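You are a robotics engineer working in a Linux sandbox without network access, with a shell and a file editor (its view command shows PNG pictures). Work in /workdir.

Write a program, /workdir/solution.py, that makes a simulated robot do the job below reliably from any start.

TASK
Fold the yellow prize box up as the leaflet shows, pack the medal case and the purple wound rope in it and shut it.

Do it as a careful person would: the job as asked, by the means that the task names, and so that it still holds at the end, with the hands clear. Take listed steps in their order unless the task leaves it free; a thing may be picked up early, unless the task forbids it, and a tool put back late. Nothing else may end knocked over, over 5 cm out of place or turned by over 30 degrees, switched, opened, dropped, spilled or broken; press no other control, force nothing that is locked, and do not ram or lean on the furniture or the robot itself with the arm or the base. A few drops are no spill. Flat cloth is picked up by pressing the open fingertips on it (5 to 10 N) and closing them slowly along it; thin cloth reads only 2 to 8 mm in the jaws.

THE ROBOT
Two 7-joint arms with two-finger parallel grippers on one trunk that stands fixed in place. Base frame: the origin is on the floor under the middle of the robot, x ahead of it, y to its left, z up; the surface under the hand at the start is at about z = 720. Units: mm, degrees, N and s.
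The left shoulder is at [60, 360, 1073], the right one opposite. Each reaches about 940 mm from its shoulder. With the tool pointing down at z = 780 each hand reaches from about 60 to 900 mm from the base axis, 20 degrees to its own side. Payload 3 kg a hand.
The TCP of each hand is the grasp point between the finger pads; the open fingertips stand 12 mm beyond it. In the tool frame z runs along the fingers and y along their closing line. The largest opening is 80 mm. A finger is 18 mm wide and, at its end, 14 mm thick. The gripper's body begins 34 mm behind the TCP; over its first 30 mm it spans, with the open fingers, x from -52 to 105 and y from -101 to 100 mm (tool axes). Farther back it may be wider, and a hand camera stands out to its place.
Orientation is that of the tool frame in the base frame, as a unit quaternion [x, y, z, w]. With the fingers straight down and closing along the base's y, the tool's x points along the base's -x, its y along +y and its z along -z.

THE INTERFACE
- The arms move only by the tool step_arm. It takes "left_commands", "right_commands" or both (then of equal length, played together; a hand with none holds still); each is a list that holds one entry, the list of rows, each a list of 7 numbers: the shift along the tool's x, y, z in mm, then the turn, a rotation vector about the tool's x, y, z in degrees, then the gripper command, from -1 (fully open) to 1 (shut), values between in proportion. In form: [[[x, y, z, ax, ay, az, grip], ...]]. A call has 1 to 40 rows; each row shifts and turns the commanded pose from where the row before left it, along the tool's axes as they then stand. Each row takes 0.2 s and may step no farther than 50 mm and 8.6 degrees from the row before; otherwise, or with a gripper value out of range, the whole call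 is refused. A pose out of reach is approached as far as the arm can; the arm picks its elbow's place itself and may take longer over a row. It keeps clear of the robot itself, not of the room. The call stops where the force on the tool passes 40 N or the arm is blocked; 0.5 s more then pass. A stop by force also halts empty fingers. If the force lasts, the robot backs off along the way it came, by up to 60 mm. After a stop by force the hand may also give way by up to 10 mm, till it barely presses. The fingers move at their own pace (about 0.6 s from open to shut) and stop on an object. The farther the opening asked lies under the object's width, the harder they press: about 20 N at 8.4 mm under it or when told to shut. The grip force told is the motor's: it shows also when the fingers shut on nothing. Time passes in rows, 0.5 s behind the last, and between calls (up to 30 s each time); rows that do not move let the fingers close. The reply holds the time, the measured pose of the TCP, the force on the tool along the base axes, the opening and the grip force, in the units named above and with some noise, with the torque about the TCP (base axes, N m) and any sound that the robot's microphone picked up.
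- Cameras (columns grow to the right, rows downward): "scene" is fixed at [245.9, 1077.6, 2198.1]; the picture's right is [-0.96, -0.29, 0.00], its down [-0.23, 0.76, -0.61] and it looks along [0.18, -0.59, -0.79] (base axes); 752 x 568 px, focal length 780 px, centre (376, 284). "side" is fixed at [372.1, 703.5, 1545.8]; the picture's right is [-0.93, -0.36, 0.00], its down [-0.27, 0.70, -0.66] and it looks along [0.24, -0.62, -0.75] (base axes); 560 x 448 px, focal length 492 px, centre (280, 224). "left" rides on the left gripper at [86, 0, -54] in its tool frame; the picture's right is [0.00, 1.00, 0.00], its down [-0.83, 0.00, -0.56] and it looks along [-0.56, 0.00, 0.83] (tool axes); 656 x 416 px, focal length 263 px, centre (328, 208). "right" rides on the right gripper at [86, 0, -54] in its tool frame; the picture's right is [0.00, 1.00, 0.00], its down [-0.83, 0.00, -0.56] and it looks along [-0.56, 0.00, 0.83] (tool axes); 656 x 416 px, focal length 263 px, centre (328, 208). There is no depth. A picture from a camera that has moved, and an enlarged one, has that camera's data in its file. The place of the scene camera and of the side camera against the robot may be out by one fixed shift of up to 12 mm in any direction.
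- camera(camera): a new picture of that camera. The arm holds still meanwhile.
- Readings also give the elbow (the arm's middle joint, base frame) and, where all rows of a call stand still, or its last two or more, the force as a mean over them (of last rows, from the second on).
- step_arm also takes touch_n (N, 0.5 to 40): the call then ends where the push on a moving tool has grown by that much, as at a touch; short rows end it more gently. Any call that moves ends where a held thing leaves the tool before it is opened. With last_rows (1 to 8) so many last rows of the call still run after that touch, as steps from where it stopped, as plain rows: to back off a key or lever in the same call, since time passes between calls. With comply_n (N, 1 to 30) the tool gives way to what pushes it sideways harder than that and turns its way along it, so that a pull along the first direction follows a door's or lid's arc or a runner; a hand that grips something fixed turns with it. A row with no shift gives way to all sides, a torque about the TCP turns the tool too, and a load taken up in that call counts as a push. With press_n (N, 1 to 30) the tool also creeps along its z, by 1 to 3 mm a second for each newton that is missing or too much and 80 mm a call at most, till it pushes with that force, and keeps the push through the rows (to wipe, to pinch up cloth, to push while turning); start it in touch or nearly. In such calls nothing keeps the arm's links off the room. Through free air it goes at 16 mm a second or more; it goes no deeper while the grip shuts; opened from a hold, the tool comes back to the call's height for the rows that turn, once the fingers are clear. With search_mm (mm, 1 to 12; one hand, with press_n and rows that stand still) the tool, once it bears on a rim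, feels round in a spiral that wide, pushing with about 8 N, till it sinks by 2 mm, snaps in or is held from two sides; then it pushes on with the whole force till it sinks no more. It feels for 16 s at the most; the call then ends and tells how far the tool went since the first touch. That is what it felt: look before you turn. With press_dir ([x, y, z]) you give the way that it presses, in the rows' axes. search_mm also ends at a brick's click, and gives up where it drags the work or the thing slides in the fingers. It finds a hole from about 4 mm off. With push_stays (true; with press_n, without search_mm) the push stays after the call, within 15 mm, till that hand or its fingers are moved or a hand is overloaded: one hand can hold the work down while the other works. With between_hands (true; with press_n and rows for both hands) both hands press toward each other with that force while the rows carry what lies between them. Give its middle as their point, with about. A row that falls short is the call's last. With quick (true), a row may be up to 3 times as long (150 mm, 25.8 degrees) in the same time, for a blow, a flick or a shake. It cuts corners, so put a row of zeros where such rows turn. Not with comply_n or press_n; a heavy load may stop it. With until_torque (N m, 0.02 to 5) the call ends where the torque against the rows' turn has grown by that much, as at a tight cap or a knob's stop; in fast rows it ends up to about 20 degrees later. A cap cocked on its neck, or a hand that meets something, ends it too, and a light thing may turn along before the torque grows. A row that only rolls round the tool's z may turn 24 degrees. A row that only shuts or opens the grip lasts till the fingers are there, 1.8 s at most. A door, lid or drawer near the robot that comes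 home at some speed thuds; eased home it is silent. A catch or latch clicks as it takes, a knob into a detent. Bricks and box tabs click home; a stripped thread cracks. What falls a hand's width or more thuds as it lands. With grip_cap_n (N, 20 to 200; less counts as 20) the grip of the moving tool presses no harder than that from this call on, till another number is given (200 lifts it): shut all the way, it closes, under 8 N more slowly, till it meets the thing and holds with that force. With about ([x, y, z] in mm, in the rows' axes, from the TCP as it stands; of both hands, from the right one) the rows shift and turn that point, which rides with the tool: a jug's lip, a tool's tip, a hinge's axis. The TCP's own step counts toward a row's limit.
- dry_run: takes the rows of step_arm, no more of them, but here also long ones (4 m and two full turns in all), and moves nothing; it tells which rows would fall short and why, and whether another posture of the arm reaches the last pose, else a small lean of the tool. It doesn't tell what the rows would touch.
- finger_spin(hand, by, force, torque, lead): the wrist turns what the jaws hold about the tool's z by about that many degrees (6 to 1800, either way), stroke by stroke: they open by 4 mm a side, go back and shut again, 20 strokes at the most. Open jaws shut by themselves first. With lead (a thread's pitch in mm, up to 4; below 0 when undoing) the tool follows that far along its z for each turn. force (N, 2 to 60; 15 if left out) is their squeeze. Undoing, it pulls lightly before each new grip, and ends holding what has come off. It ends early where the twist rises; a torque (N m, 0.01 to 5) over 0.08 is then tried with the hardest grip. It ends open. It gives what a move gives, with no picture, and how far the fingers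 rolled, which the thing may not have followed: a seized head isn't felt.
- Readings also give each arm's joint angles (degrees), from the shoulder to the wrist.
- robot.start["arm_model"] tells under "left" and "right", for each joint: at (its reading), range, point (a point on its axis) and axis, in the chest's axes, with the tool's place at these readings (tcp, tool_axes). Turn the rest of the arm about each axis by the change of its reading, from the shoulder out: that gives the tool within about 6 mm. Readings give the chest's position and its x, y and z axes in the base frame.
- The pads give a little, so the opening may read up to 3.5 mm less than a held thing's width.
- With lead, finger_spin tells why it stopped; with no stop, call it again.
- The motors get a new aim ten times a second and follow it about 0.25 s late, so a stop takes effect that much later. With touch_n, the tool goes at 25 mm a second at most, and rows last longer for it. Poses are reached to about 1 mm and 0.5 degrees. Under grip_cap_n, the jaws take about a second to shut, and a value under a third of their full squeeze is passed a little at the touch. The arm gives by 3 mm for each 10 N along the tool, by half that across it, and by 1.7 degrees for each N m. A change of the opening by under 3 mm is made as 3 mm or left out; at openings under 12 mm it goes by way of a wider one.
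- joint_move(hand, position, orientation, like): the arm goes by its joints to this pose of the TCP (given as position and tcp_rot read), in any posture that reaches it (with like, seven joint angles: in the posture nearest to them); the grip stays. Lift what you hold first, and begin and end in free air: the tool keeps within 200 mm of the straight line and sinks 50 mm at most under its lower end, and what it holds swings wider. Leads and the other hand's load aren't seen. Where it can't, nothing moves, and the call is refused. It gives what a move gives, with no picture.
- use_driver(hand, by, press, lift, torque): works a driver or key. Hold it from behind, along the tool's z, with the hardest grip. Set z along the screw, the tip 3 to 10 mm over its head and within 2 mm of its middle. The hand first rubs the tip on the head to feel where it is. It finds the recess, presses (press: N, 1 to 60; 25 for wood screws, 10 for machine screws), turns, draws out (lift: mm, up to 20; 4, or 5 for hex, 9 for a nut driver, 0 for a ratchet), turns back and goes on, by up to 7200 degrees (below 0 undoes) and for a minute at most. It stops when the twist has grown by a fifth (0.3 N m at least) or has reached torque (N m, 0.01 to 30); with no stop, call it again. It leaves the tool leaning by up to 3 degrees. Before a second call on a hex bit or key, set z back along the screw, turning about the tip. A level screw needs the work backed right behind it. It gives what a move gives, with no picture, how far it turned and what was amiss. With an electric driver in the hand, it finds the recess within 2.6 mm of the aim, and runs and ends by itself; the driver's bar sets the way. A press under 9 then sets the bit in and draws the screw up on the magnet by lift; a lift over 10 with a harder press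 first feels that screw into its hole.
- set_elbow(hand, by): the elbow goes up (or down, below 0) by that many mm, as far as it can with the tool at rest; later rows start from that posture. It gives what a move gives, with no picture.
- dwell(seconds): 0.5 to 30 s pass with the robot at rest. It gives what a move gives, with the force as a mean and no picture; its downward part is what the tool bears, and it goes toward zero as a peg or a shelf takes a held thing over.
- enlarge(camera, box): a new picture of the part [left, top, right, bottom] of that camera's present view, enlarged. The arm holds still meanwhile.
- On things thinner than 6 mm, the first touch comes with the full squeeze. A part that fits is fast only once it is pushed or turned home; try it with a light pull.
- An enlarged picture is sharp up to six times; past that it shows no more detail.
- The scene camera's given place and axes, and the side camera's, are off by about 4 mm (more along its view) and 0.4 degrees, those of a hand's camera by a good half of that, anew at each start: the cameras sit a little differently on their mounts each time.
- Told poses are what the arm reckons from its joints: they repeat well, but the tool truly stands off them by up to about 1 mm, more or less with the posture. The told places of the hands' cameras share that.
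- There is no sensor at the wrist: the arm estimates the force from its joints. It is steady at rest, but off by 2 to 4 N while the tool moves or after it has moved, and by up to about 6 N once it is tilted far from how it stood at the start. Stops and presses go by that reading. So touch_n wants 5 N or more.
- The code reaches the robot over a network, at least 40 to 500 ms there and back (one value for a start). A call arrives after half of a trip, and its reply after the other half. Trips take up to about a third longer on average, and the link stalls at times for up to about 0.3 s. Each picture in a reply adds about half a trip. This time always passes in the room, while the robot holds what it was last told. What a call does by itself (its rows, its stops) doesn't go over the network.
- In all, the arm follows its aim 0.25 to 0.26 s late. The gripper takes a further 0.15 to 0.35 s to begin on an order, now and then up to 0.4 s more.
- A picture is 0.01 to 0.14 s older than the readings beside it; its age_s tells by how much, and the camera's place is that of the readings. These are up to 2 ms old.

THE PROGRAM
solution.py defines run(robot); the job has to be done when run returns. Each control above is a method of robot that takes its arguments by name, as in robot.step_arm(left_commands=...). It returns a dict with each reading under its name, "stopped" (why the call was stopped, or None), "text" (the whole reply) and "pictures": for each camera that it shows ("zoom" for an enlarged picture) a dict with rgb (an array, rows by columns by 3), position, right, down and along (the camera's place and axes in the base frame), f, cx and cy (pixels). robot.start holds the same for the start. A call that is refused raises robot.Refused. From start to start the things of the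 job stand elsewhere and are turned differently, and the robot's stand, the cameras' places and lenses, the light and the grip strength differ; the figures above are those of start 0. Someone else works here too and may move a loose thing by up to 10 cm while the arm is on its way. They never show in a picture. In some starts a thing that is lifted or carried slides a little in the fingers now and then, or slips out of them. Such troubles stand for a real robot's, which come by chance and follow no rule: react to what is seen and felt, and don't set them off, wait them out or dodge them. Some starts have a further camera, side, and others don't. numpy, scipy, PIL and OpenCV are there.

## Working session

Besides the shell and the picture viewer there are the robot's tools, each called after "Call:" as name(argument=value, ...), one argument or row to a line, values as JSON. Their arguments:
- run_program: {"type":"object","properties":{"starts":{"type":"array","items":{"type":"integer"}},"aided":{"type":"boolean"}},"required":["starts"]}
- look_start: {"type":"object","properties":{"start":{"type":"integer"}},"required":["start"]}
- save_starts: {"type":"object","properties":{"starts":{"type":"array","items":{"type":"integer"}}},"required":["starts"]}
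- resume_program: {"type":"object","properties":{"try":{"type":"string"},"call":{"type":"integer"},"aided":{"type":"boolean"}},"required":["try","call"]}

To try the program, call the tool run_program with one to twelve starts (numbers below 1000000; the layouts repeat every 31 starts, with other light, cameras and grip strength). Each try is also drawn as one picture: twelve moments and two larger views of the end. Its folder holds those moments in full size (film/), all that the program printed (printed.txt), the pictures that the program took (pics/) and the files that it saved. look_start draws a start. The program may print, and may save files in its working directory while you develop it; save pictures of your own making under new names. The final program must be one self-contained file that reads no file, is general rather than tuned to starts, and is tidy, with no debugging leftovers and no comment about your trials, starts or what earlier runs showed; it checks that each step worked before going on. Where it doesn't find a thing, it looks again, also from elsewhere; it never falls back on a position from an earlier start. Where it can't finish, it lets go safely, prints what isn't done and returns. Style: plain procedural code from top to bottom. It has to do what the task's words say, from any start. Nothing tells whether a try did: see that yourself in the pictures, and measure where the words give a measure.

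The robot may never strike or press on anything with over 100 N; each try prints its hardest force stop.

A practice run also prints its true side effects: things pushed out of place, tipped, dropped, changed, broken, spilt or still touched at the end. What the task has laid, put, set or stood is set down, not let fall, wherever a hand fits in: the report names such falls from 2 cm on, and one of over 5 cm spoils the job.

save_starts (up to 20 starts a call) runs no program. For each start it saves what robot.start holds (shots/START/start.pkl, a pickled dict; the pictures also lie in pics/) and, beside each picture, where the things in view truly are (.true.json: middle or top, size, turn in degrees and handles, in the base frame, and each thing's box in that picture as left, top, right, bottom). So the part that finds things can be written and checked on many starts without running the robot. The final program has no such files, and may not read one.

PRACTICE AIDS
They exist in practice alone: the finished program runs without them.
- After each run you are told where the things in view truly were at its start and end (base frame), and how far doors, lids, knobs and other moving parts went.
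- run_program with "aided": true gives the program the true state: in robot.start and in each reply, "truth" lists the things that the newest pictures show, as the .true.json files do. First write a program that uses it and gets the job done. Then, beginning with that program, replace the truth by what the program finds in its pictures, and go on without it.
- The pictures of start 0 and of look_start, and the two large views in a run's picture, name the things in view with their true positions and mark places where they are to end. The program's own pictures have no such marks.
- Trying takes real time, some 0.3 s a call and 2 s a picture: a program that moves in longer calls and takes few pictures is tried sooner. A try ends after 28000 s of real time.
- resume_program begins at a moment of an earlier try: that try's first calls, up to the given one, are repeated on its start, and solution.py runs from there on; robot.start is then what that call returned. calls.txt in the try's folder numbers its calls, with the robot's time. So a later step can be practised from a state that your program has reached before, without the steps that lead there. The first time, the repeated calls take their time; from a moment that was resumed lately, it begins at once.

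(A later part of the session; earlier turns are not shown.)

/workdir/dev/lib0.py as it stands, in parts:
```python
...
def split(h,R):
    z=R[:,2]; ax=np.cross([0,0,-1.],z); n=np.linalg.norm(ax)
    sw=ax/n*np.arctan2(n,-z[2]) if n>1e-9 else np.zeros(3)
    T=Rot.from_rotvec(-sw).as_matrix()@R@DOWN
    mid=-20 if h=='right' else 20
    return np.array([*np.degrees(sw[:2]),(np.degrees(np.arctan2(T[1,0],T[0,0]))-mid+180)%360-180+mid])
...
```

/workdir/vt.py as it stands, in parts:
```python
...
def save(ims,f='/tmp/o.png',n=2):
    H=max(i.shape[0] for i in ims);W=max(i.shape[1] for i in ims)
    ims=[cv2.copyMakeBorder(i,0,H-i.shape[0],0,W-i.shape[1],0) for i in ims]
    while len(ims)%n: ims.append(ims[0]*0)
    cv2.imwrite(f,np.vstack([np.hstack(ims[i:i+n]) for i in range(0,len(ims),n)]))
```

Call:
run_program(
  starts=[200,201,202,203,204,205],
  aided=false,
)

```text
start 200: the program ran to its end; ended at 885 s after 437 calls; force stops 1, the hardest at 40 N; side effects: none; picture: runs/127_start200/film.png
truly, at the start (base frame, mm): yellow prize box middle [539.0, 52.0, 721.0], turned -41.0 degrees; medal case middle [529.0, -272.0, 728.0], turned 180.0 degrees; yellow prize box inside top [542.0, 55.0, 723.0], turned -41.0 degrees; purple wound rope middle [645.0, 375.0, 736.0], turned -88.0 degrees; yellow prize box left back ear middle [504.0, 200.0, 721.0], turned to 0.0 degrees (shut 90.0, open 0.0); yellow prize box left lid wing middle [568.0, 261.0, 721.0], turned to 0.0 degrees (shut 90.0, open 0.0); yellow prize box left inner wall middle [382.0, 191.0, 721.0], turned to -0.0 degrees (shut 90.0, open 0.0); yellow prize box left wall top middle [409.0, 167.0, 721.0], turned to -0.0 degrees (shut 90.0, open 0.0); yellow prize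 box left outer wall middle [436.0, 142.0, 721.0], turned to -0.0 degrees (shut 90.0, open 0.0); yellow prize box right front ear middle [575.0, -96.0, 721.0], turned to -0.0 degrees (shut 90.0, open 0.0); yellow prize box front wall middle [481.0, -15.0, 721.0], turned to 0.0 degrees (shut 90.0, open 0.0); yellow prize box back wall middle [598.0, 119.0, 721.0], turned to -0.0 degrees (shut 90.0, open 0.0); yellow prize box lid middle [656.0, 184.0, 721.0], turned to -0.0 degrees (shut 90.0, open 0.0); yellow prize box left front ear middle [388.0, 68.0, 721.0], turned to -0.0 degrees (shut 90.0, open 0.0); yellow prize box right outer wall middle [642.0, -39.0, 721.0], turned to -0.0 degrees (shut 90.0, open 0.0); yellow prize box right wall top middle [670.0, -63.0, 721.0], turned to 0.0 degrees (shut 90.0, open 0.0)
truly, at the end (base frame, mm): yellow prize box middle [537.0, 45.0, 721.0], turned -90.0 degrees; medal case middle [530.0, 45.0, 731.0], turned -90.0 degrees; purple wound rope middle [535.0, 41.0, 756.0], turned 180.0 degrees; yellow prize box right wall top middle [536.0, -55.0, 788.0], turned to 92.8 degrees (shut 90.0, open 0.0); yellow prize box left wall top middle [538.0, 145.0, 788.0], turned to 91.1 degrees (shut 90.0, open 0.0); yellow prize box right outer wall middle [536.0, -58.0, 755.0], turned to 89.6 degrees (shut 90.0, open 0.0); yellow prize box left front ear middle [506.0, 145.0, 754.0], turned to 89.5 degrees (shut 90.0, open 0.0); yellow prize box left outer wall middle [538.0, 149.0, 755.0], turned to 89.6 degrees (shut 90.0, open 0.0); yellow prize box right lid wing middle [538.0, -45.0, 762.0], turned to 95.0 degrees (shut 90.0, open 0.0); yellow prize box left lid wing middle [539.0, 134.0, 762.0], turned to 96.1 degrees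 (shut 90.0, open 0.0); yellow prize box right inner wall middle [536.0, -51.0, 755.0], turned to 86.5 degrees (shut 90.0, open 0.0); yellow prize box left inner wall middle [538.0, 141.0, 755.0], turned to 88.2 degrees (shut 90.0, open 0.0); yellow prize box left back ear middle [568.0, 145.0, 753.0], turned to 89.5 degrees (shut 90.0, open 0.0); yellow prize box lid middle [537.0, 45.0, 786.0], turned to 91.4 degrees (shut 90.0, open 0.0); yellow prize box front wall middle [481.0, 45.0, 755.0], turned to 89.3 degrees (shut 90.0, open 0.0); yellow prize box tuck flap middle [484.0, 45.0, 754.0], turned to 88.2 degrees (shut 90.0, open 0.0)
truly, parts that move: yellow prize box left back ear turns from 90 (shut) to 0 (open) degrees: 0 at the start, 0 to 157.3 on the way, 89.5 at the end; yellow prize box left lid wing turns from 90 (shut) to 0 (open) degrees: 0 at the start, -1.5 to 168.8 on the way, 96.1 at the end; yellow prize box left inner wall turns from 90 (shut) to 0 (open) degrees: -0 at the start, -0 to 111.4 on the way, 88.2 at the end; yellow prize box left wall top turns from 90 (shut) to 0 (open) degrees: -0 at the start, -0 to 98 on the way, 91.1 at the end; yellow prize box left outer wall turns from 90 (shut) to 0 (open) degrees: -0 at the start, -0.1 to 90.4 on the way, 89.6 at the end; yellow prize box right front ear turns from 90 (shut) to 0 (open) degrees: -0 at the start, -44.9 to 159.1 on the way, 89.6 at the end; yellow prize box front wall turns from 90 (shut) to 0 (open) degrees: 0 at the start, 0 to 151.2 on the way, 89.3 at the end; yellow prize box back wall turns from 90 (shut) to 0 (open) degrees: -0 at the start, -0.1 to 91.1 on the way, 91 at the end

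start 201: the program ran to its end; ended at 1168 s after 513 calls; force stops 3, the hardest at 40 N; side effects: none; picture: runs/127_start201/film.png
truly, at the start (base frame, mm): yellow prize box middle [460.0, -30.0, 721.0], turned -72.0 degrees; medal case middle [626.0, -230.0, 728.0], turned 151.0 degrees; yellow prize box inside top [464.0, -28.0, 723.0], turned -72.0 degrees; purple wound rope middle [554.0, 302.0, 736.0], turned 87.0 degrees; yellow prize box right inner wall middle [526.0, -229.0, 721.0], turned to 0.0 degrees (shut 90.0, open 0.0); yellow prize box right wall top middle [515.0, -195.0, 721.0], turned to 0.0 degrees (shut 90.0, open 0.0); yellow prize box right outer wall middle [503.0, -160.0, 721.0], turned to -0.0 degrees (shut 90.0, open 0.0); yellow prize box right front ear middle [416.0, -175.0, 721.0], turned to -0.0 degrees (shut 90.0, open 0.0); yellow prize box left inner wall middle [394.0, 170.0, 721.0], turned to 0.0 degrees (shut 90.0, open 0.0); yellow prize box left wall top middle [406.0, 135.0, 721.0], turned to 0.0 degrees (shut 90.0, open 0.0); yellow prize box left back ear middle [504.0, 116.0, 721.0], turned to 0.0 degrees (shut 90.0, open 0.0); yellow prize box right back ear middle [583.0, -120.0, 721.0], turned to 0.0 degrees (shut 90.0, open 0.0); yellow prize box left outer wall middle [417.0, 100.0, 721.0], turned to -0.0 degrees (shut 90.0, open 0.0); yellow prize box left lid wing middle [591.0, 137.0, 721.0], turned to 0.0 degrees (shut 90.0, open 0.0); yellow prize box front wall middle [376.0, -58.0, 721.0], turned to 0.0 degrees (shut 90.0, open 0.0); yellow prize box left front ear middle [338.0, 61.0, 721.0], turned to -0.0 degrees (shut 90.0, open 0.0)
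truly, at the end (base frame, mm): yellow prize box middle [541.0, 42.0, 721.0], turned -91.0 degrees; medal case middle [534.0, 43.0, 731.0], turned 90.0 degrees; yellow prize box inside top [545.0, 42.0, 723.0], turned -91.0 degrees; purple wound rope middle [538.0, 48.0, 756.0], turned -1.0 degrees; yellow prize box left wall top middle [542.0, 143.0, 788.0], turned to 91.6 degrees (shut 90.0, open 0.0); yellow prize box right wall top middle [539.0, -58.0, 788.0], turned to 91.6 degrees (shut 90.0, open 0.0); yellow prize box left front ear middle [510.0, 143.0, 754.0], turned to 89.5 degrees (shut 90.0, open 0.0); yellow prize box left outer wall middle [542.0, 146.0, 755.0], turned to 89.6 degrees (shut 90.0, open 0.0); yellow prize box right front ear middle [508.0, -57.0, 754.0], turned to 89.5 degrees (shut 90.0, open 0.0); yellow prize box right outer wall middle [539.0, -61.0, 755.0], turned to 89.6 degrees (shut 90.0, open 0.0); yellow prize box left lid wing middle [543.0, 132.0, 762.0], turned to 95.5 degrees (shut 90.0, open 0.0); yellow prize box left inner wall middle [542.0, 139.0, 755.0], turned to 87.8 degrees (shut 90.0, open 0.0); yellow prize box right lid wing middle [541.0, -47.0, 762.0], turned to 95.0 degrees (shut 90.0, open 0.0); yellow prize box right inner wall middle [540.0, -54.0, 755.0], turned to 87.7 degrees (shut 90.0, open 0.0); yellow prize box left back ear middle [572.0, 142.0, 753.0], turned to 89.5 degrees (shut 90.0, open 0.0); yellow prize box right back ear middle [570.0, -58.0, 753.0], turned to 89.5 degrees (shut 90.0, open 0.0)
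truly, parts that move: yellow prize box right inner wall turns from 90 (shut) to 0 (open) degrees: 0 at the start, -0.2 to 114.2 on the way, 87.7 at the end; yellow prize box right wall top turns from 90 (shut) to 0 (open) degrees: 0 at the start, -0.2 to 92.7 on the way, 91.6 at the end; yellow prize box right outer wall turns from 90 (shut) to 0 (open) degrees: -0 at the start, -0 to 90.4 on the way, 89.6 at the end; yellow prize box right front ear turns from 90 (shut) to 0 (open) degrees: -0 at the start, -43.3 to 157.6 on the way, 89.5 at the end; yellow prize box left inner wall turns from 90 (shut) to 0 (open) degrees: 0 at the start, 0 to 109.1 on the way, 87.8 at the end; yellow prize box left wall top turns from 90 (shut) to 0 (open) degrees: 0 at the start, 0 to 98 on the way, 91.6 at the end; yellow prize box left back ear turns from 90 (shut) to 0 (open) degrees: 0 at the start, 0 to 156.4 on the way, 89.5 at the end; yellow prize box right back ear turns from 90 (shut) to 0 (open) degrees: 0 at the start, 0 to 155.1 on the way, 89.5 at the end

start 202: the program ran to its end; ended at 862 s after 416 calls; force stops 0; side effects: none; picture: runs/127_start202/film.png
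truly, at the start (base frame, mm): yellow prize box middle [458.0, 89.0, 721.0], turned -67.0 degrees; medal case middle [501.0, -324.0, 728.0], turned -176.0 degrees; yellow prize box inside top [462.0, 91.0, 723.0], turned -67.0 degrees; purple wound rope middle [430.0, 401.0, 736.0], turned -81.0 degrees; yellow prize box right inner wall middle [539.0, -105.0, 721.0], turned to 0.0 degrees (shut 90.0, open 0.0); yellow prize box right wall top middle [525.0, -71.0, 721.0], turned to 0.0 degrees (shut 90.0, open 0.0); yellow prize box right outer wall middle [511.0, -37.0, 721.0], turned to -0.0 degrees (shut 90.0, open 0.0); yellow prize box left back ear middle [491.0, 238.0, 721.0], turned to 0.0 degrees (shut 90.0, open 0.0); yellow prize box right front ear middle [425.0, -59.0, 721.0], turned to -0.0 degrees (shut 90.0, open 0.0); yellow prize box left inner wall middle [378.0, 283.0, 721.0], turned to 0.0 degrees (shut 90.0, open 0.0); yellow prize box left wall top middle [391.0, 250.0, 721.0], turned to 0.0 degrees (shut 90.0, open 0.0); yellow prize box right back ear middle [587.0, 8.0, 721.0], turned to 0.0 degrees (shut 90.0, open 0.0); yellow prize box left outer wall middle [406.0, 216.0, 721.0], turned to -0.0 degrees (shut 90.0, open 0.0); yellow prize box left lid wing middle [576.0, 265.0, 721.0], turned to 0.0 degrees (shut 90.0, open 0.0); yellow prize box right lid wing middle [666.0, 49.0, 721.0], turned to 0.0 degrees (shut 90.0, open 0.0); yellow prize box left front ear middle [329.0, 171.0, 721.0], turned to -0.0 degrees (shut 90.0, open 0.0)
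truly, at the end (base frame, mm): yellow prize box middle [537.0, 48.0, 721.0], turned -89.0 degrees; medal case middle [529.0, 49.0, 731.0], turned -89.0 degrees; yellow prize box inside top [541.0, 48.0, 723.0], turned -89.0 degrees; purple wound rope middle [536.0, 54.0, 756.0], turned 1.0 degrees; yellow prize box right wall top middle [538.0, -52.0, 788.0], turned to 92.3 degrees (shut 90.0, open 0.0); yellow prize box left wall top middle [536.0, 148.0, 788.0], turned to 91.1 degrees (shut 90.0, open 0.0); yellow prize box right front ear middle [507.0, -52.0, 754.0], turned to 89.6 degrees (shut 90.0, open 0.0); yellow prize box right outer wall middle [538.0, -56.0, 755.0], turned to 89.6 degrees (shut 90.0, open 0.0); yellow prize box left front ear middle [505.0, 148.0, 754.0], turned to 89.5 degrees (shut 90.0, open 0.0); yellow prize box left outer wall middle [536.0, 151.0, 755.0], turned to 89.6 degrees (shut 90.0, open 0.0); yellow prize box right lid wing middle [540.0, -41.0, 762.0], turned to 96.7 degrees (shut 90.0, open 0.0); yellow prize box left lid wing middle [538.0, 137.0, 762.0], turned to 95.9 degrees (shut 90.0, open 0.0); yellow prize box right inner wall middle [538.0, -48.0, 755.0], turned to 87.1 degrees (shut 90.0, open 0.0); yellow prize box left inner wall middle [536.0, 144.0, 755.0], turned to 88.3 degrees (shut 90.0, open 0.0); yellow prize box right back ear middle [569.0, -52.0, 753.0], turned to 89.5 degrees (shut 90.0, open 0.0); yellow prize box left back ear middle [566.0, 148.0, 753.0], turned to 89.5 degrees (shut 90.0, open 0.0)
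truly, parts that move: yellow prize box right inner wall turns from 90 (shut) to 0 (open) degrees: 0 at the start, -0.1 to 116.9 on the way, 87.1 at the end; yellow prize box right wall top turns from 90 (shut) to 0 (open) degrees: 0 at the start, -0.1 to 97.8 on the way, 92.3 at the end; yellow prize box right outer wall turns from 90 (shut) to 0 (open) degrees: -0 at the start, -0 to 90.4 on the way, 89.6 at the end; yellow prize box left back ear turns from 90 (shut) to 0 (open) degrees: 0 at the start, 0 to 156.8 on the way, 89.5 at the end; yellow prize box right front ear turns from 90 (shut) to 0 (open) degrees: -0 at the start, -31.9 to 159.5 on the way, 89.6 at the end; yellow prize box left inner wall turns from 90 (shut) to 0 (open) degrees: 0 at the start, 0 to 112.1 on the way, 88.3 at the end; yellow prize box left wall top turns from 90 (shut) to 0 (open) degrees: 0 at the start, 0 to 98 on the way, 91.1 at the end; yellow prize box right back ear turns from 90 (shut) to 0 (open) degrees: 0 at the start, 0 to 157.2 on the way, 89.5 at the end

start 203: the program ran to its end; ended at 1085 s after 445 calls; force stops 4, the hardest at 40 N; side effects: none; picture: runs/127_start203/film.png
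truly, at the start (base frame, mm): yellow prize box middle [582.0, -93.0, 721.0], turned 40.0 degrees; medal case middle [620.0, -389.0, 728.0], turned -14.0 degrees; yellow prize box inside top [580.0, -89.0, 723.0], turned 40.0 degrees; purple wound rope middle [528.0, 368.0, 736.0], turned -43.0 degrees; yellow prize box left front ear middle [544.0, -240.0, 721.0], turned to -0.0 degrees (shut 90.0, open 0.0); yellow prize box right lid wing middle [558.0, 118.0, 721.0], turned to 0.0 degrees (shut 90.0, open 0.0); yellow prize box front wall middle [640.0, -160.0, 721.0], turned to 0.0 degrees (shut 90.0, open 0.0); yellow prize box lid middle [469.0, 42.0, 721.0], turned to -0.0 degrees (shut 90.0, open 0.0); yellow prize box right back ear middle [621.0, 55.0, 721.0], turned to 0.0 degrees (shut 90.0, open 0.0); yellow prize box tuck flap middle [415.0, 106.0, 721.0], turned to -0.0 degrees (shut 90.0, open 0.0); yellow prize box left outer wall middle [478.0, -181.0, 721.0], turned to -0.0 degrees (shut 90.0, open 0.0); yellow prize box left wall top middle [449.0, -205.0, 721.0], turned to -0.0 degrees (shut 90.0, open 0.0); yellow prize box back wall middle [525.0, -24.0, 721.0], turned to -0.0 degrees (shut 90.0, open 0.0); yellow prize box left inner wall middle [422.0, -228.0, 721.0], turned to -0.0 degrees (shut 90.0, open 0.0); yellow prize box right outer wall middle [687.0, -4.0, 721.0], turned to -0.0 degrees (shut 90.0, open 0.0); yellow prize box right wall top middle [715.0, 20.0, 721.0], turned to 0.0 degrees (shut 90.0, open 0.0)
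truly, at the end (base frame, mm): yellow prize box middle [546.0, 42.0, 721.0], turned -87.0 degrees; medal case middle [537.0, 40.0, 731.0], turned -87.0 degrees; yellow prize box inside top [550.0, 43.0, 723.0], turned -87.0 degrees; purple wound rope middle [543.0, 49.0, 756.0], turned 4.0 degrees; yellow prize box left wall top middle [541.0, 143.0, 788.0], turned to 92.6 degrees (shut 90.0, open 0.0); yellow prize box right wall top middle [551.0, -58.0, 788.0], turned to 92.0 degrees (shut 90.0, open 0.0); yellow prize box left front ear middle [510.0, 141.0, 754.0], turned to 89.5 degrees (shut 90.0, open 0.0); yellow prize box left outer wall middle [541.0, 146.0, 755.0], turned to 89.6 degrees (shut 90.0, open 0.0); yellow prize box right outer wall middle [551.0, -61.0, 755.0], turned to 89.6 degrees (shut 90.0, open 0.0); yellow prize box right front ear middle [519.0, -59.0, 754.0], turned to 89.7 degrees (shut 90.0, open 0.0); yellow prize box left lid wing middle [544.0, 132.0, 762.0], turned to 95.0 degrees (shut 90.0, open 0.0); yellow prize box left inner wall middle [542.0, 139.0, 755.0], turned to 86.8 degrees (shut 90.0, open 0.0); yellow prize box right lid wing middle [552.0, -47.0, 762.0], turned to 95.5 degrees (shut 90.0, open 0.0); yellow prize box right inner wall middle [550.0, -54.0, 755.0], turned to 87.4 degrees (shut 90.0, open 0.0); yellow prize box left back ear middle [572.0, 144.0, 753.0], turned to 89.5 degrees (shut 90.0, open 0.0); yellow prize box right back ear middle [581.0, -56.0, 753.0], turned to 89.5 degrees (shut 90.0, open 0.0)
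truly, parts that move: yellow prize box left front ear turns from 90 (shut) to 0 (open) degrees: -0 at the start, -33.8 to 161 on the way, 89.5 at the end; yellow prize box right lid wing turns from 90 (shut) to 0 (open) degrees: 0 at the start, 0 to 167.4 on the way, 95.5 at the end; yellow prize box front wall turns from 90 (shut) to 0 (open) degrees: 0 at the start, 0 to 148.5 on the way, 89.3 at the end; yellow prize box lid turns from 90 (shut) to 0 (open) degrees: -0 at the start, -3.5 to 91.5 on the way, 91.5 at the end; yellow prize box right back ear turns from 90 (shut) to 0 (open) degrees: 0 at the start, 0 to 156.4 on the way, 89.5 at the end; yellow prize box tuck flap turns from 90 (shut) to 0 (open) degrees: -0 at the start, -0 to 110.9 on the way, 88.1 at the end; yellow prize box left outer wall turns from 90 (shut) to 0 (open) degrees: -0 at the start, -0 to 90.4 on the way, 89.6 at the end; yellow prize box left wall top turns from 90 (shut) to 0 (open) degrees: -0 at the start, -0.1 to 98 on the way, 92.6 at the end

start 204: the program ran to its end; ended at 858 s after 418 calls; force stops 1, the hardest at 40 N; side effects: none; picture: runs/127_start204/film.png
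truly, at the start (base frame, mm): yellow prize box middle [506.0, 49.0, 721.0], turned -82.0 degrees; medal case middle [592.0, -296.0, 728.0], turned 169.0 degrees; yellow prize box inside top [510.0, 50.0, 723.0], turned -82.0 degrees; purple wound rope middle [644.0, 465.0, 736.0], turned -83.0 degrees; yellow prize box right wall top middle [529.0, -123.0, 721.0], turned to 0.0 degrees (shut 90.0, open 0.0); yellow prize box right outer wall middle [524.0, -86.0, 721.0], turned to -0.0 degrees (shut 90.0, open 0.0); yellow prize box right inner wall middle [534.0, -159.0, 721.0], turned to 0.0 degrees (shut 90.0, open 0.0); yellow prize box right back ear middle [609.0, -63.0, 721.0], turned to 0.0 degrees (shut 90.0, open 0.0); yellow prize box right front ear middle [436.0, -86.0, 721.0], turned to -0.0 degrees (shut 90.0, open 0.0); yellow prize box right lid wing middle [696.0, -43.0, 721.0], turned to 0.0 degrees (shut 90.0, open 0.0); yellow prize box back wall middle [595.0, 61.0, 721.0], turned to -0.0 degrees (shut 90.0, open 0.0); yellow prize box front wall middle [418.0, 38.0, 721.0], turned to 0.0 degrees (shut 90.0, open 0.0); yellow prize box left inner wall middle [479.0, 258.0, 721.0], turned to 0.0 degrees (shut 90.0, open 0.0); yellow prize box left wall top middle [484.0, 222.0, 721.0], turned to 0.0 degrees (shut 90.0, open 0.0); yellow prize box left outer wall middle [488.0, 185.0, 721.0], turned to -0.0 degrees (shut 90.0, open 0.0); yellow prize box lid middle [681.0, 72.0, 721.0], turned to -0.0 degrees (shut 90.0, open 0.0)
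truly, at the end (base frame, mm): yellow prize box middle [537.0, 40.0, 721.0], turned -88.0 degrees; yellow prize box inside top [541.0, 40.0, 723.0], turned -88.0 degrees; purple wound rope middle [537.0, 45.0, 756.0], turned 2.0 degrees; yellow prize box left wall top middle [535.0, 140.0, 788.0], turned to 92.5 degrees (shut 90.0, open 0.0); yellow prize box right wall top middle [540.0, -60.0, 788.0], turned to 92.9 degrees (shut 90.0, open 0.0); yellow prize box left front ear middle [504.0, 139.0, 754.0], turned to 89.5 degrees (shut 90.0, open 0.0); yellow prize box left outer wall middle [535.0, 143.0, 755.0], turned to 89.6 degrees (shut 90.0, open 0.0); yellow prize box right outer wall middle [540.0, -64.0, 755.0], turned to 89.6 degrees (shut 90.0, open 0.0); yellow prize box right front ear middle [509.0, -61.0, 754.0], turned to 89.5 degrees (shut 90.0, open 0.0); yellow prize box left lid wing middle [537.0, 130.0, 762.0], turned to 94.9 degrees (shut 90.0, open 0.0); yellow prize box right lid wing middle [542.0, -49.0, 762.0], turned to 96.6 degrees (shut 90.0, open 0.0); yellow prize box left inner wall middle [535.0, 136.0, 755.0], turned to 86.8 degrees (shut 90.0, open 0.0); yellow prize box right inner wall middle [540.0, -56.0, 755.0], turned to 86.5 degrees (shut 90.0, open 0.0); yellow prize box left back ear middle [565.0, 141.0, 753.0], turned to 89.5 degrees (shut 90.0, open 0.0); yellow prize box right back ear middle [570.0, -59.0, 753.0], turned to 89.5 degrees (shut 90.0, open 0.0); yellow prize box lid middle [538.0, 40.0, 786.0], turned to 91.5 degrees (shut 90.0, open 0.0)
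truly, parts that move: yellow prize box right wall top turns from 90 (shut) to 0 (open) degrees: 0 at the start, 0 to 97.7 on the way, 92.9 at the end; yellow prize box right outer wall turns from 90 (shut) to 0 (open) degrees: -0 at the start, -0 to 90.4 on the way, 89.6 at the end; yellow prize box right inner wall turns from 90 (shut) to 0 (open) degrees: 0 at the start, -0.1 to 117.9 on the way, 86.5 at the end; yellow prize box right back ear turns from 90 (shut) to 0 (open) degrees: 0 at the start, 0 to 155.8 on the way, 89.5 at the end; yellow prize box right front ear turns from 90 (shut) to 0 (open) degrees: -0 at the start, -42.2 to 158.7 on the way, 89.5 at the end; yellow prize box right lid wing turns from 90 (shut) to 0 (open) degrees: 0 at the start, 0 to 169.8 on the way, 96.6 at the end; yellow prize box back wall turns from 90 (shut) to 0 (open) degrees: -0 at the start, -0.2 to 91.1 on the way, 91 at the end; yellow prize box front wall turns from 90 (shut) to 0 (open) degrees: 0 at the start, 0 to 150.5 on the way, 89.4 at the end

start 205: the program ran to its end; ended at 932 s after 450 calls; force stops 0; side effects: none; picture: runs/127_start205/film.png
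truly, at the start (base frame, mm): yellow prize box middle [469.0, 46.0, 721.0], turned -71.0 degrees; medal case middle [408.0, -274.0, 728.0], turned 41.0 degrees; yellow prize box inside top [472.0, 48.0, 723.0], turned -71.0 degrees; purple wound rope middle [485.0, 413.0, 736.0], turned -113.0 degrees; yellow prize box right inner wall middle [535.0, -153.0, 721.0], turned to 0.0 degrees (shut 90.0, open 0.0); yellow prize box right wall top middle [524.0, -118.0, 721.0], turned to 0.0 degrees (shut 90.0, open 0.0); leaflet middle [877.0, -202.0, 853.0], turned -90.0 degrees; yellow prize box right outer wall middle [512.0, -83.0, 721.0], turned to -0.0 degrees (shut 90.0, open 0.0); yellow prize box right back ear middle [591.0, -44.0, 721.0], turned to 0.0 degrees (shut 90.0, open 0.0); yellow prize box right lid wing middle [673.0, -8.0, 721.0], turned to 0.0 degrees (shut 90.0, open 0.0); yellow prize box right front ear middle [425.0, -99.0, 721.0], turned to -0.0 degrees (shut 90.0, open 0.0); yellow prize box left lid wing middle [599.0, 213.0, 721.0], turned to 0.0 degrees (shut 90.0, open 0.0); yellow prize box left back ear middle [512.0, 192.0, 721.0], turned to 0.0 degrees (shut 90.0, open 0.0); yellow prize box left inner wall middle [402.0, 246.0, 721.0], turned to 0.0 degrees (shut 90.0, open 0.0); yellow prize box left wall top middle [413.0, 211.0, 721.0], turned to 0.0 degrees (shut 90.0, open 0.0); yellow prize box back wall middle [553.0, 75.0, 721.0], turned to -0.0 degrees (shut 90.0, open 0.0)
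truly, at the end (base frame, mm): yellow prize box middle [540.0, 36.0, 721.0], turned -91.0 degrees; medal case middle [532.0, 35.0, 731.0], turned 89.0 degrees; yellow prize box inside top [544.0, 36.0, 723.0], turned -91.0 degrees; purple wound rope middle [540.0, 29.0, 756.0], turned 180.0 degrees; yellow prize box left wall top middle [542.0, 136.0, 788.0], turned to 91.9 degrees (shut 90.0, open 0.0); yellow prize box right wall top middle [538.0, -64.0, 788.0], turned to 92.3 degrees (shut 90.0, open 0.0); yellow prize box left front ear middle [511.0, 137.0, 754.0], turned to 89.5 degrees (shut 90.0, open 0.0); yellow prize box left outer wall middle [542.0, 140.0, 755.0], turned to 89.6 degrees (shut 90.0, open 0.0); yellow prize box right outer wall middle [538.0, -67.0, 755.0], turned to 89.6 degrees (shut 90.0, open 0.0); yellow prize box right front ear middle [507.0, -63.0, 754.0], turned to 89.8 degrees (shut 90.0, open 0.0); yellow prize box left lid wing middle [543.0, 125.0, 762.0], turned to 96.3 degrees (shut 90.0, open 0.0); yellow prize box left inner wall middle [542.0, 132.0, 755.0], turned to 87.5 degrees (shut 90.0, open 0.0); yellow prize box right lid wing middle [540.0, -54.0, 762.0], turned to 95.5 degrees (shut 90.0, open 0.0); yellow prize box right inner wall middle [538.0, -60.0, 755.0], turned to 87.1 degrees (shut 90.0, open 0.0); yellow prize box left back ear middle [572.0, 136.0, 753.0], turned to 89.5 degrees (shut 90.0, open 0.0); yellow prize box right back ear middle [568.0, -65.0, 753.0], turned to 89.6 degrees (shut 90.0, open 0.0)
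truly, parts that move: yellow prize box right inner wall turns from 90 (shut) to 0 (open) degrees: 0 at the start, -0.1 to 113.5 on the way, 87.1 at the end; yellow prize box right wall top turns from 90 (shut) to 0 (open) degrees: 0 at the start, -0.1 to 93.6 on the way, 92.3 at the end; yellow prize box right outer wall turns from 90 (shut) to 0 (open) degrees: -0 at the start, -0 to 90.4 on the way, 89.6 at the end; yellow prize box right back ear turns from 90 (shut) to 0 (open) degrees: 0 at the start, 0 to 157 on the way, 89.6 at the end; yellow prize box right lid wing turns from 90 (shut) to 0 (open) degrees: 0 at the start, 0 to 168.5 on the way, 95.5 at the end; yellow prize box right front ear turns from 90 (shut) to 0 (open) degrees: -0 at the start, -41.1 to 161.2 on the way, 89.8 at the end; yellow prize box left lid wing turns from 90 (shut) to 0 (open) degrees: 0 at the start, -2.2 to 169.3 on the way, 96.3 at the end; yellow prize box left back ear turns from 90 (shut) to 0 (open) degrees: 0 at the start, 0 to 157.2 on the way, 89.5 at the end
```

```bash
cd /workdir && for d in runs/127_start*; do echo "$d: $(cat $d/printed.txt | head -5)"; done; ls runs/127_start204 runs/127_start204/film; ls runs/127_start204/pics | wc -l; cp solution.py dev/final_candidate_2.py
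```

```text
runs/127_start200: 
runs/127_start201: 
runs/127_start202: 
runs/127_start203: 
runs/127_start204: 
runs/127_start205: 
runs/127_start204:
calls.txt
film
film.png
pics
printed.txt
solution.py

runs/127_start204/film:
00_0s.png
01_39s.png
02_65s.png
03_108s.png
04_135s.png
05_200s.png
06_253s.png
07_365s.png
08_459s.png
09_632s.png
10_740s.png
11_858s.png
152
```

View /workdir/runs/127_start204/film.png

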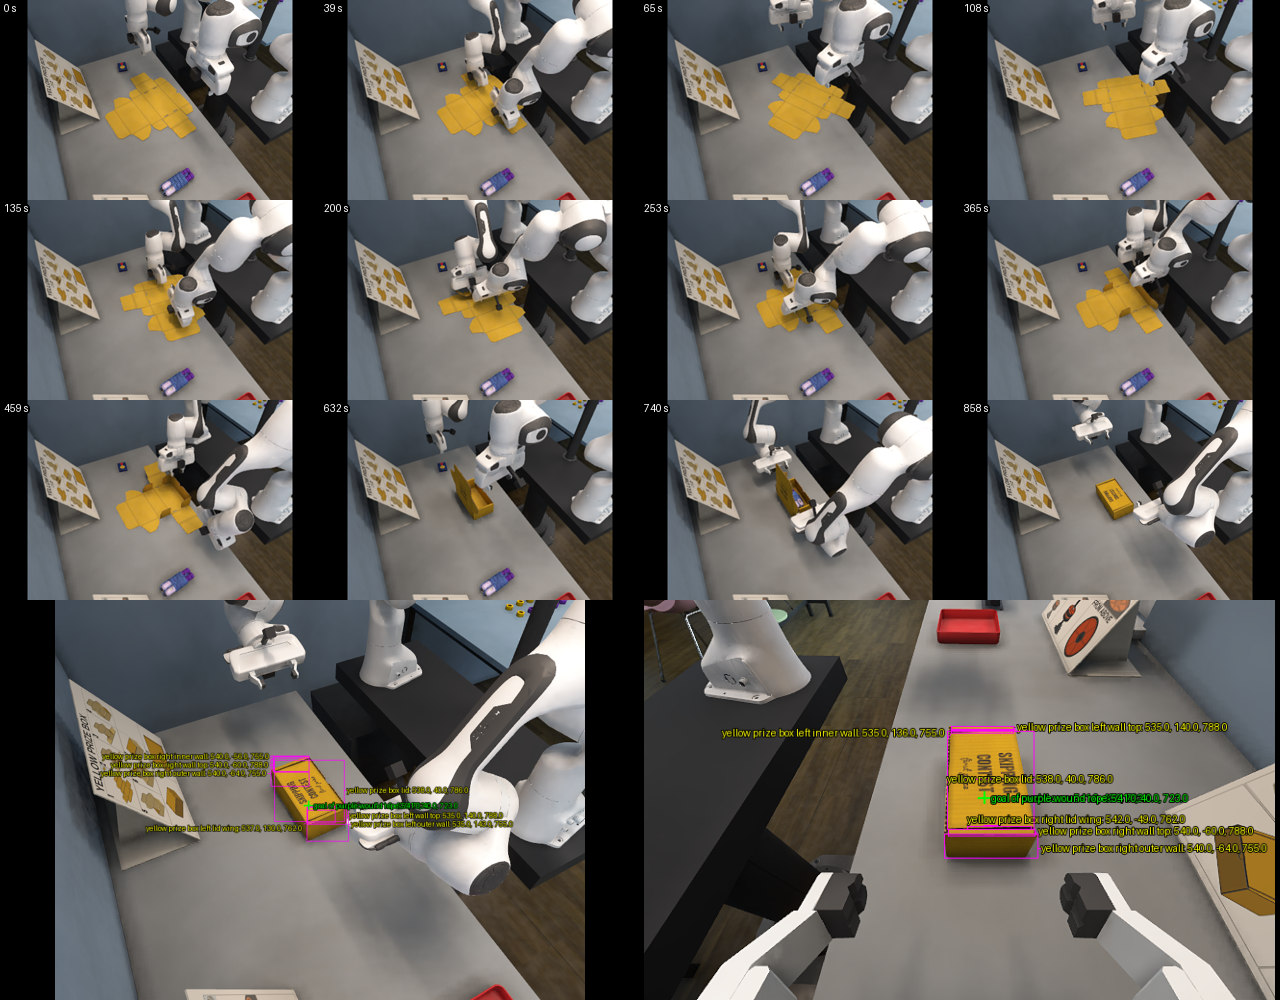

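```bash
cd /workdir && python3 - <<'E'
import glob,re
from PIL import Image, ImageDraw
fs=sorted(glob.glob('runs/127_start204/pics/*.png'))
print([f.split('/')[-1] for f in fs][-30:])
sel=fs[-24:-12]
W,H=437,277
im=Image.new('RGB',(W*4,H*3))
for i,f in enumerate(sel):
    t=Image.open(f).convert('RGB').resize((W,H)); ImageDraw.Draw(t).text((4,4),f.split('/')[-1],fill='white'); im.paste(t,((i%4)*W,(i//4)*H))
im.save('pics/chk204.png')
E
```

```text
['264_left.png', '265_right.png', '281_left.png', '282_right.png', '294_right.png', '319_left.png', '320_right.png', '326_left.png', '349_left.png', '350_right.png', '353_right.png', '366_left.png', '367_right.png', '370_right.png', '373_left.png', '388_left.png', '389_right.png', '391_left.png', '397_left.png', '398_right.png', '411_left.png', '412_right.png', '425_left.png', '426_right.png', '441_left.png', '442_right.png', '459_left.png', '460_right.png', '468_left.png', '469_right.png']
```

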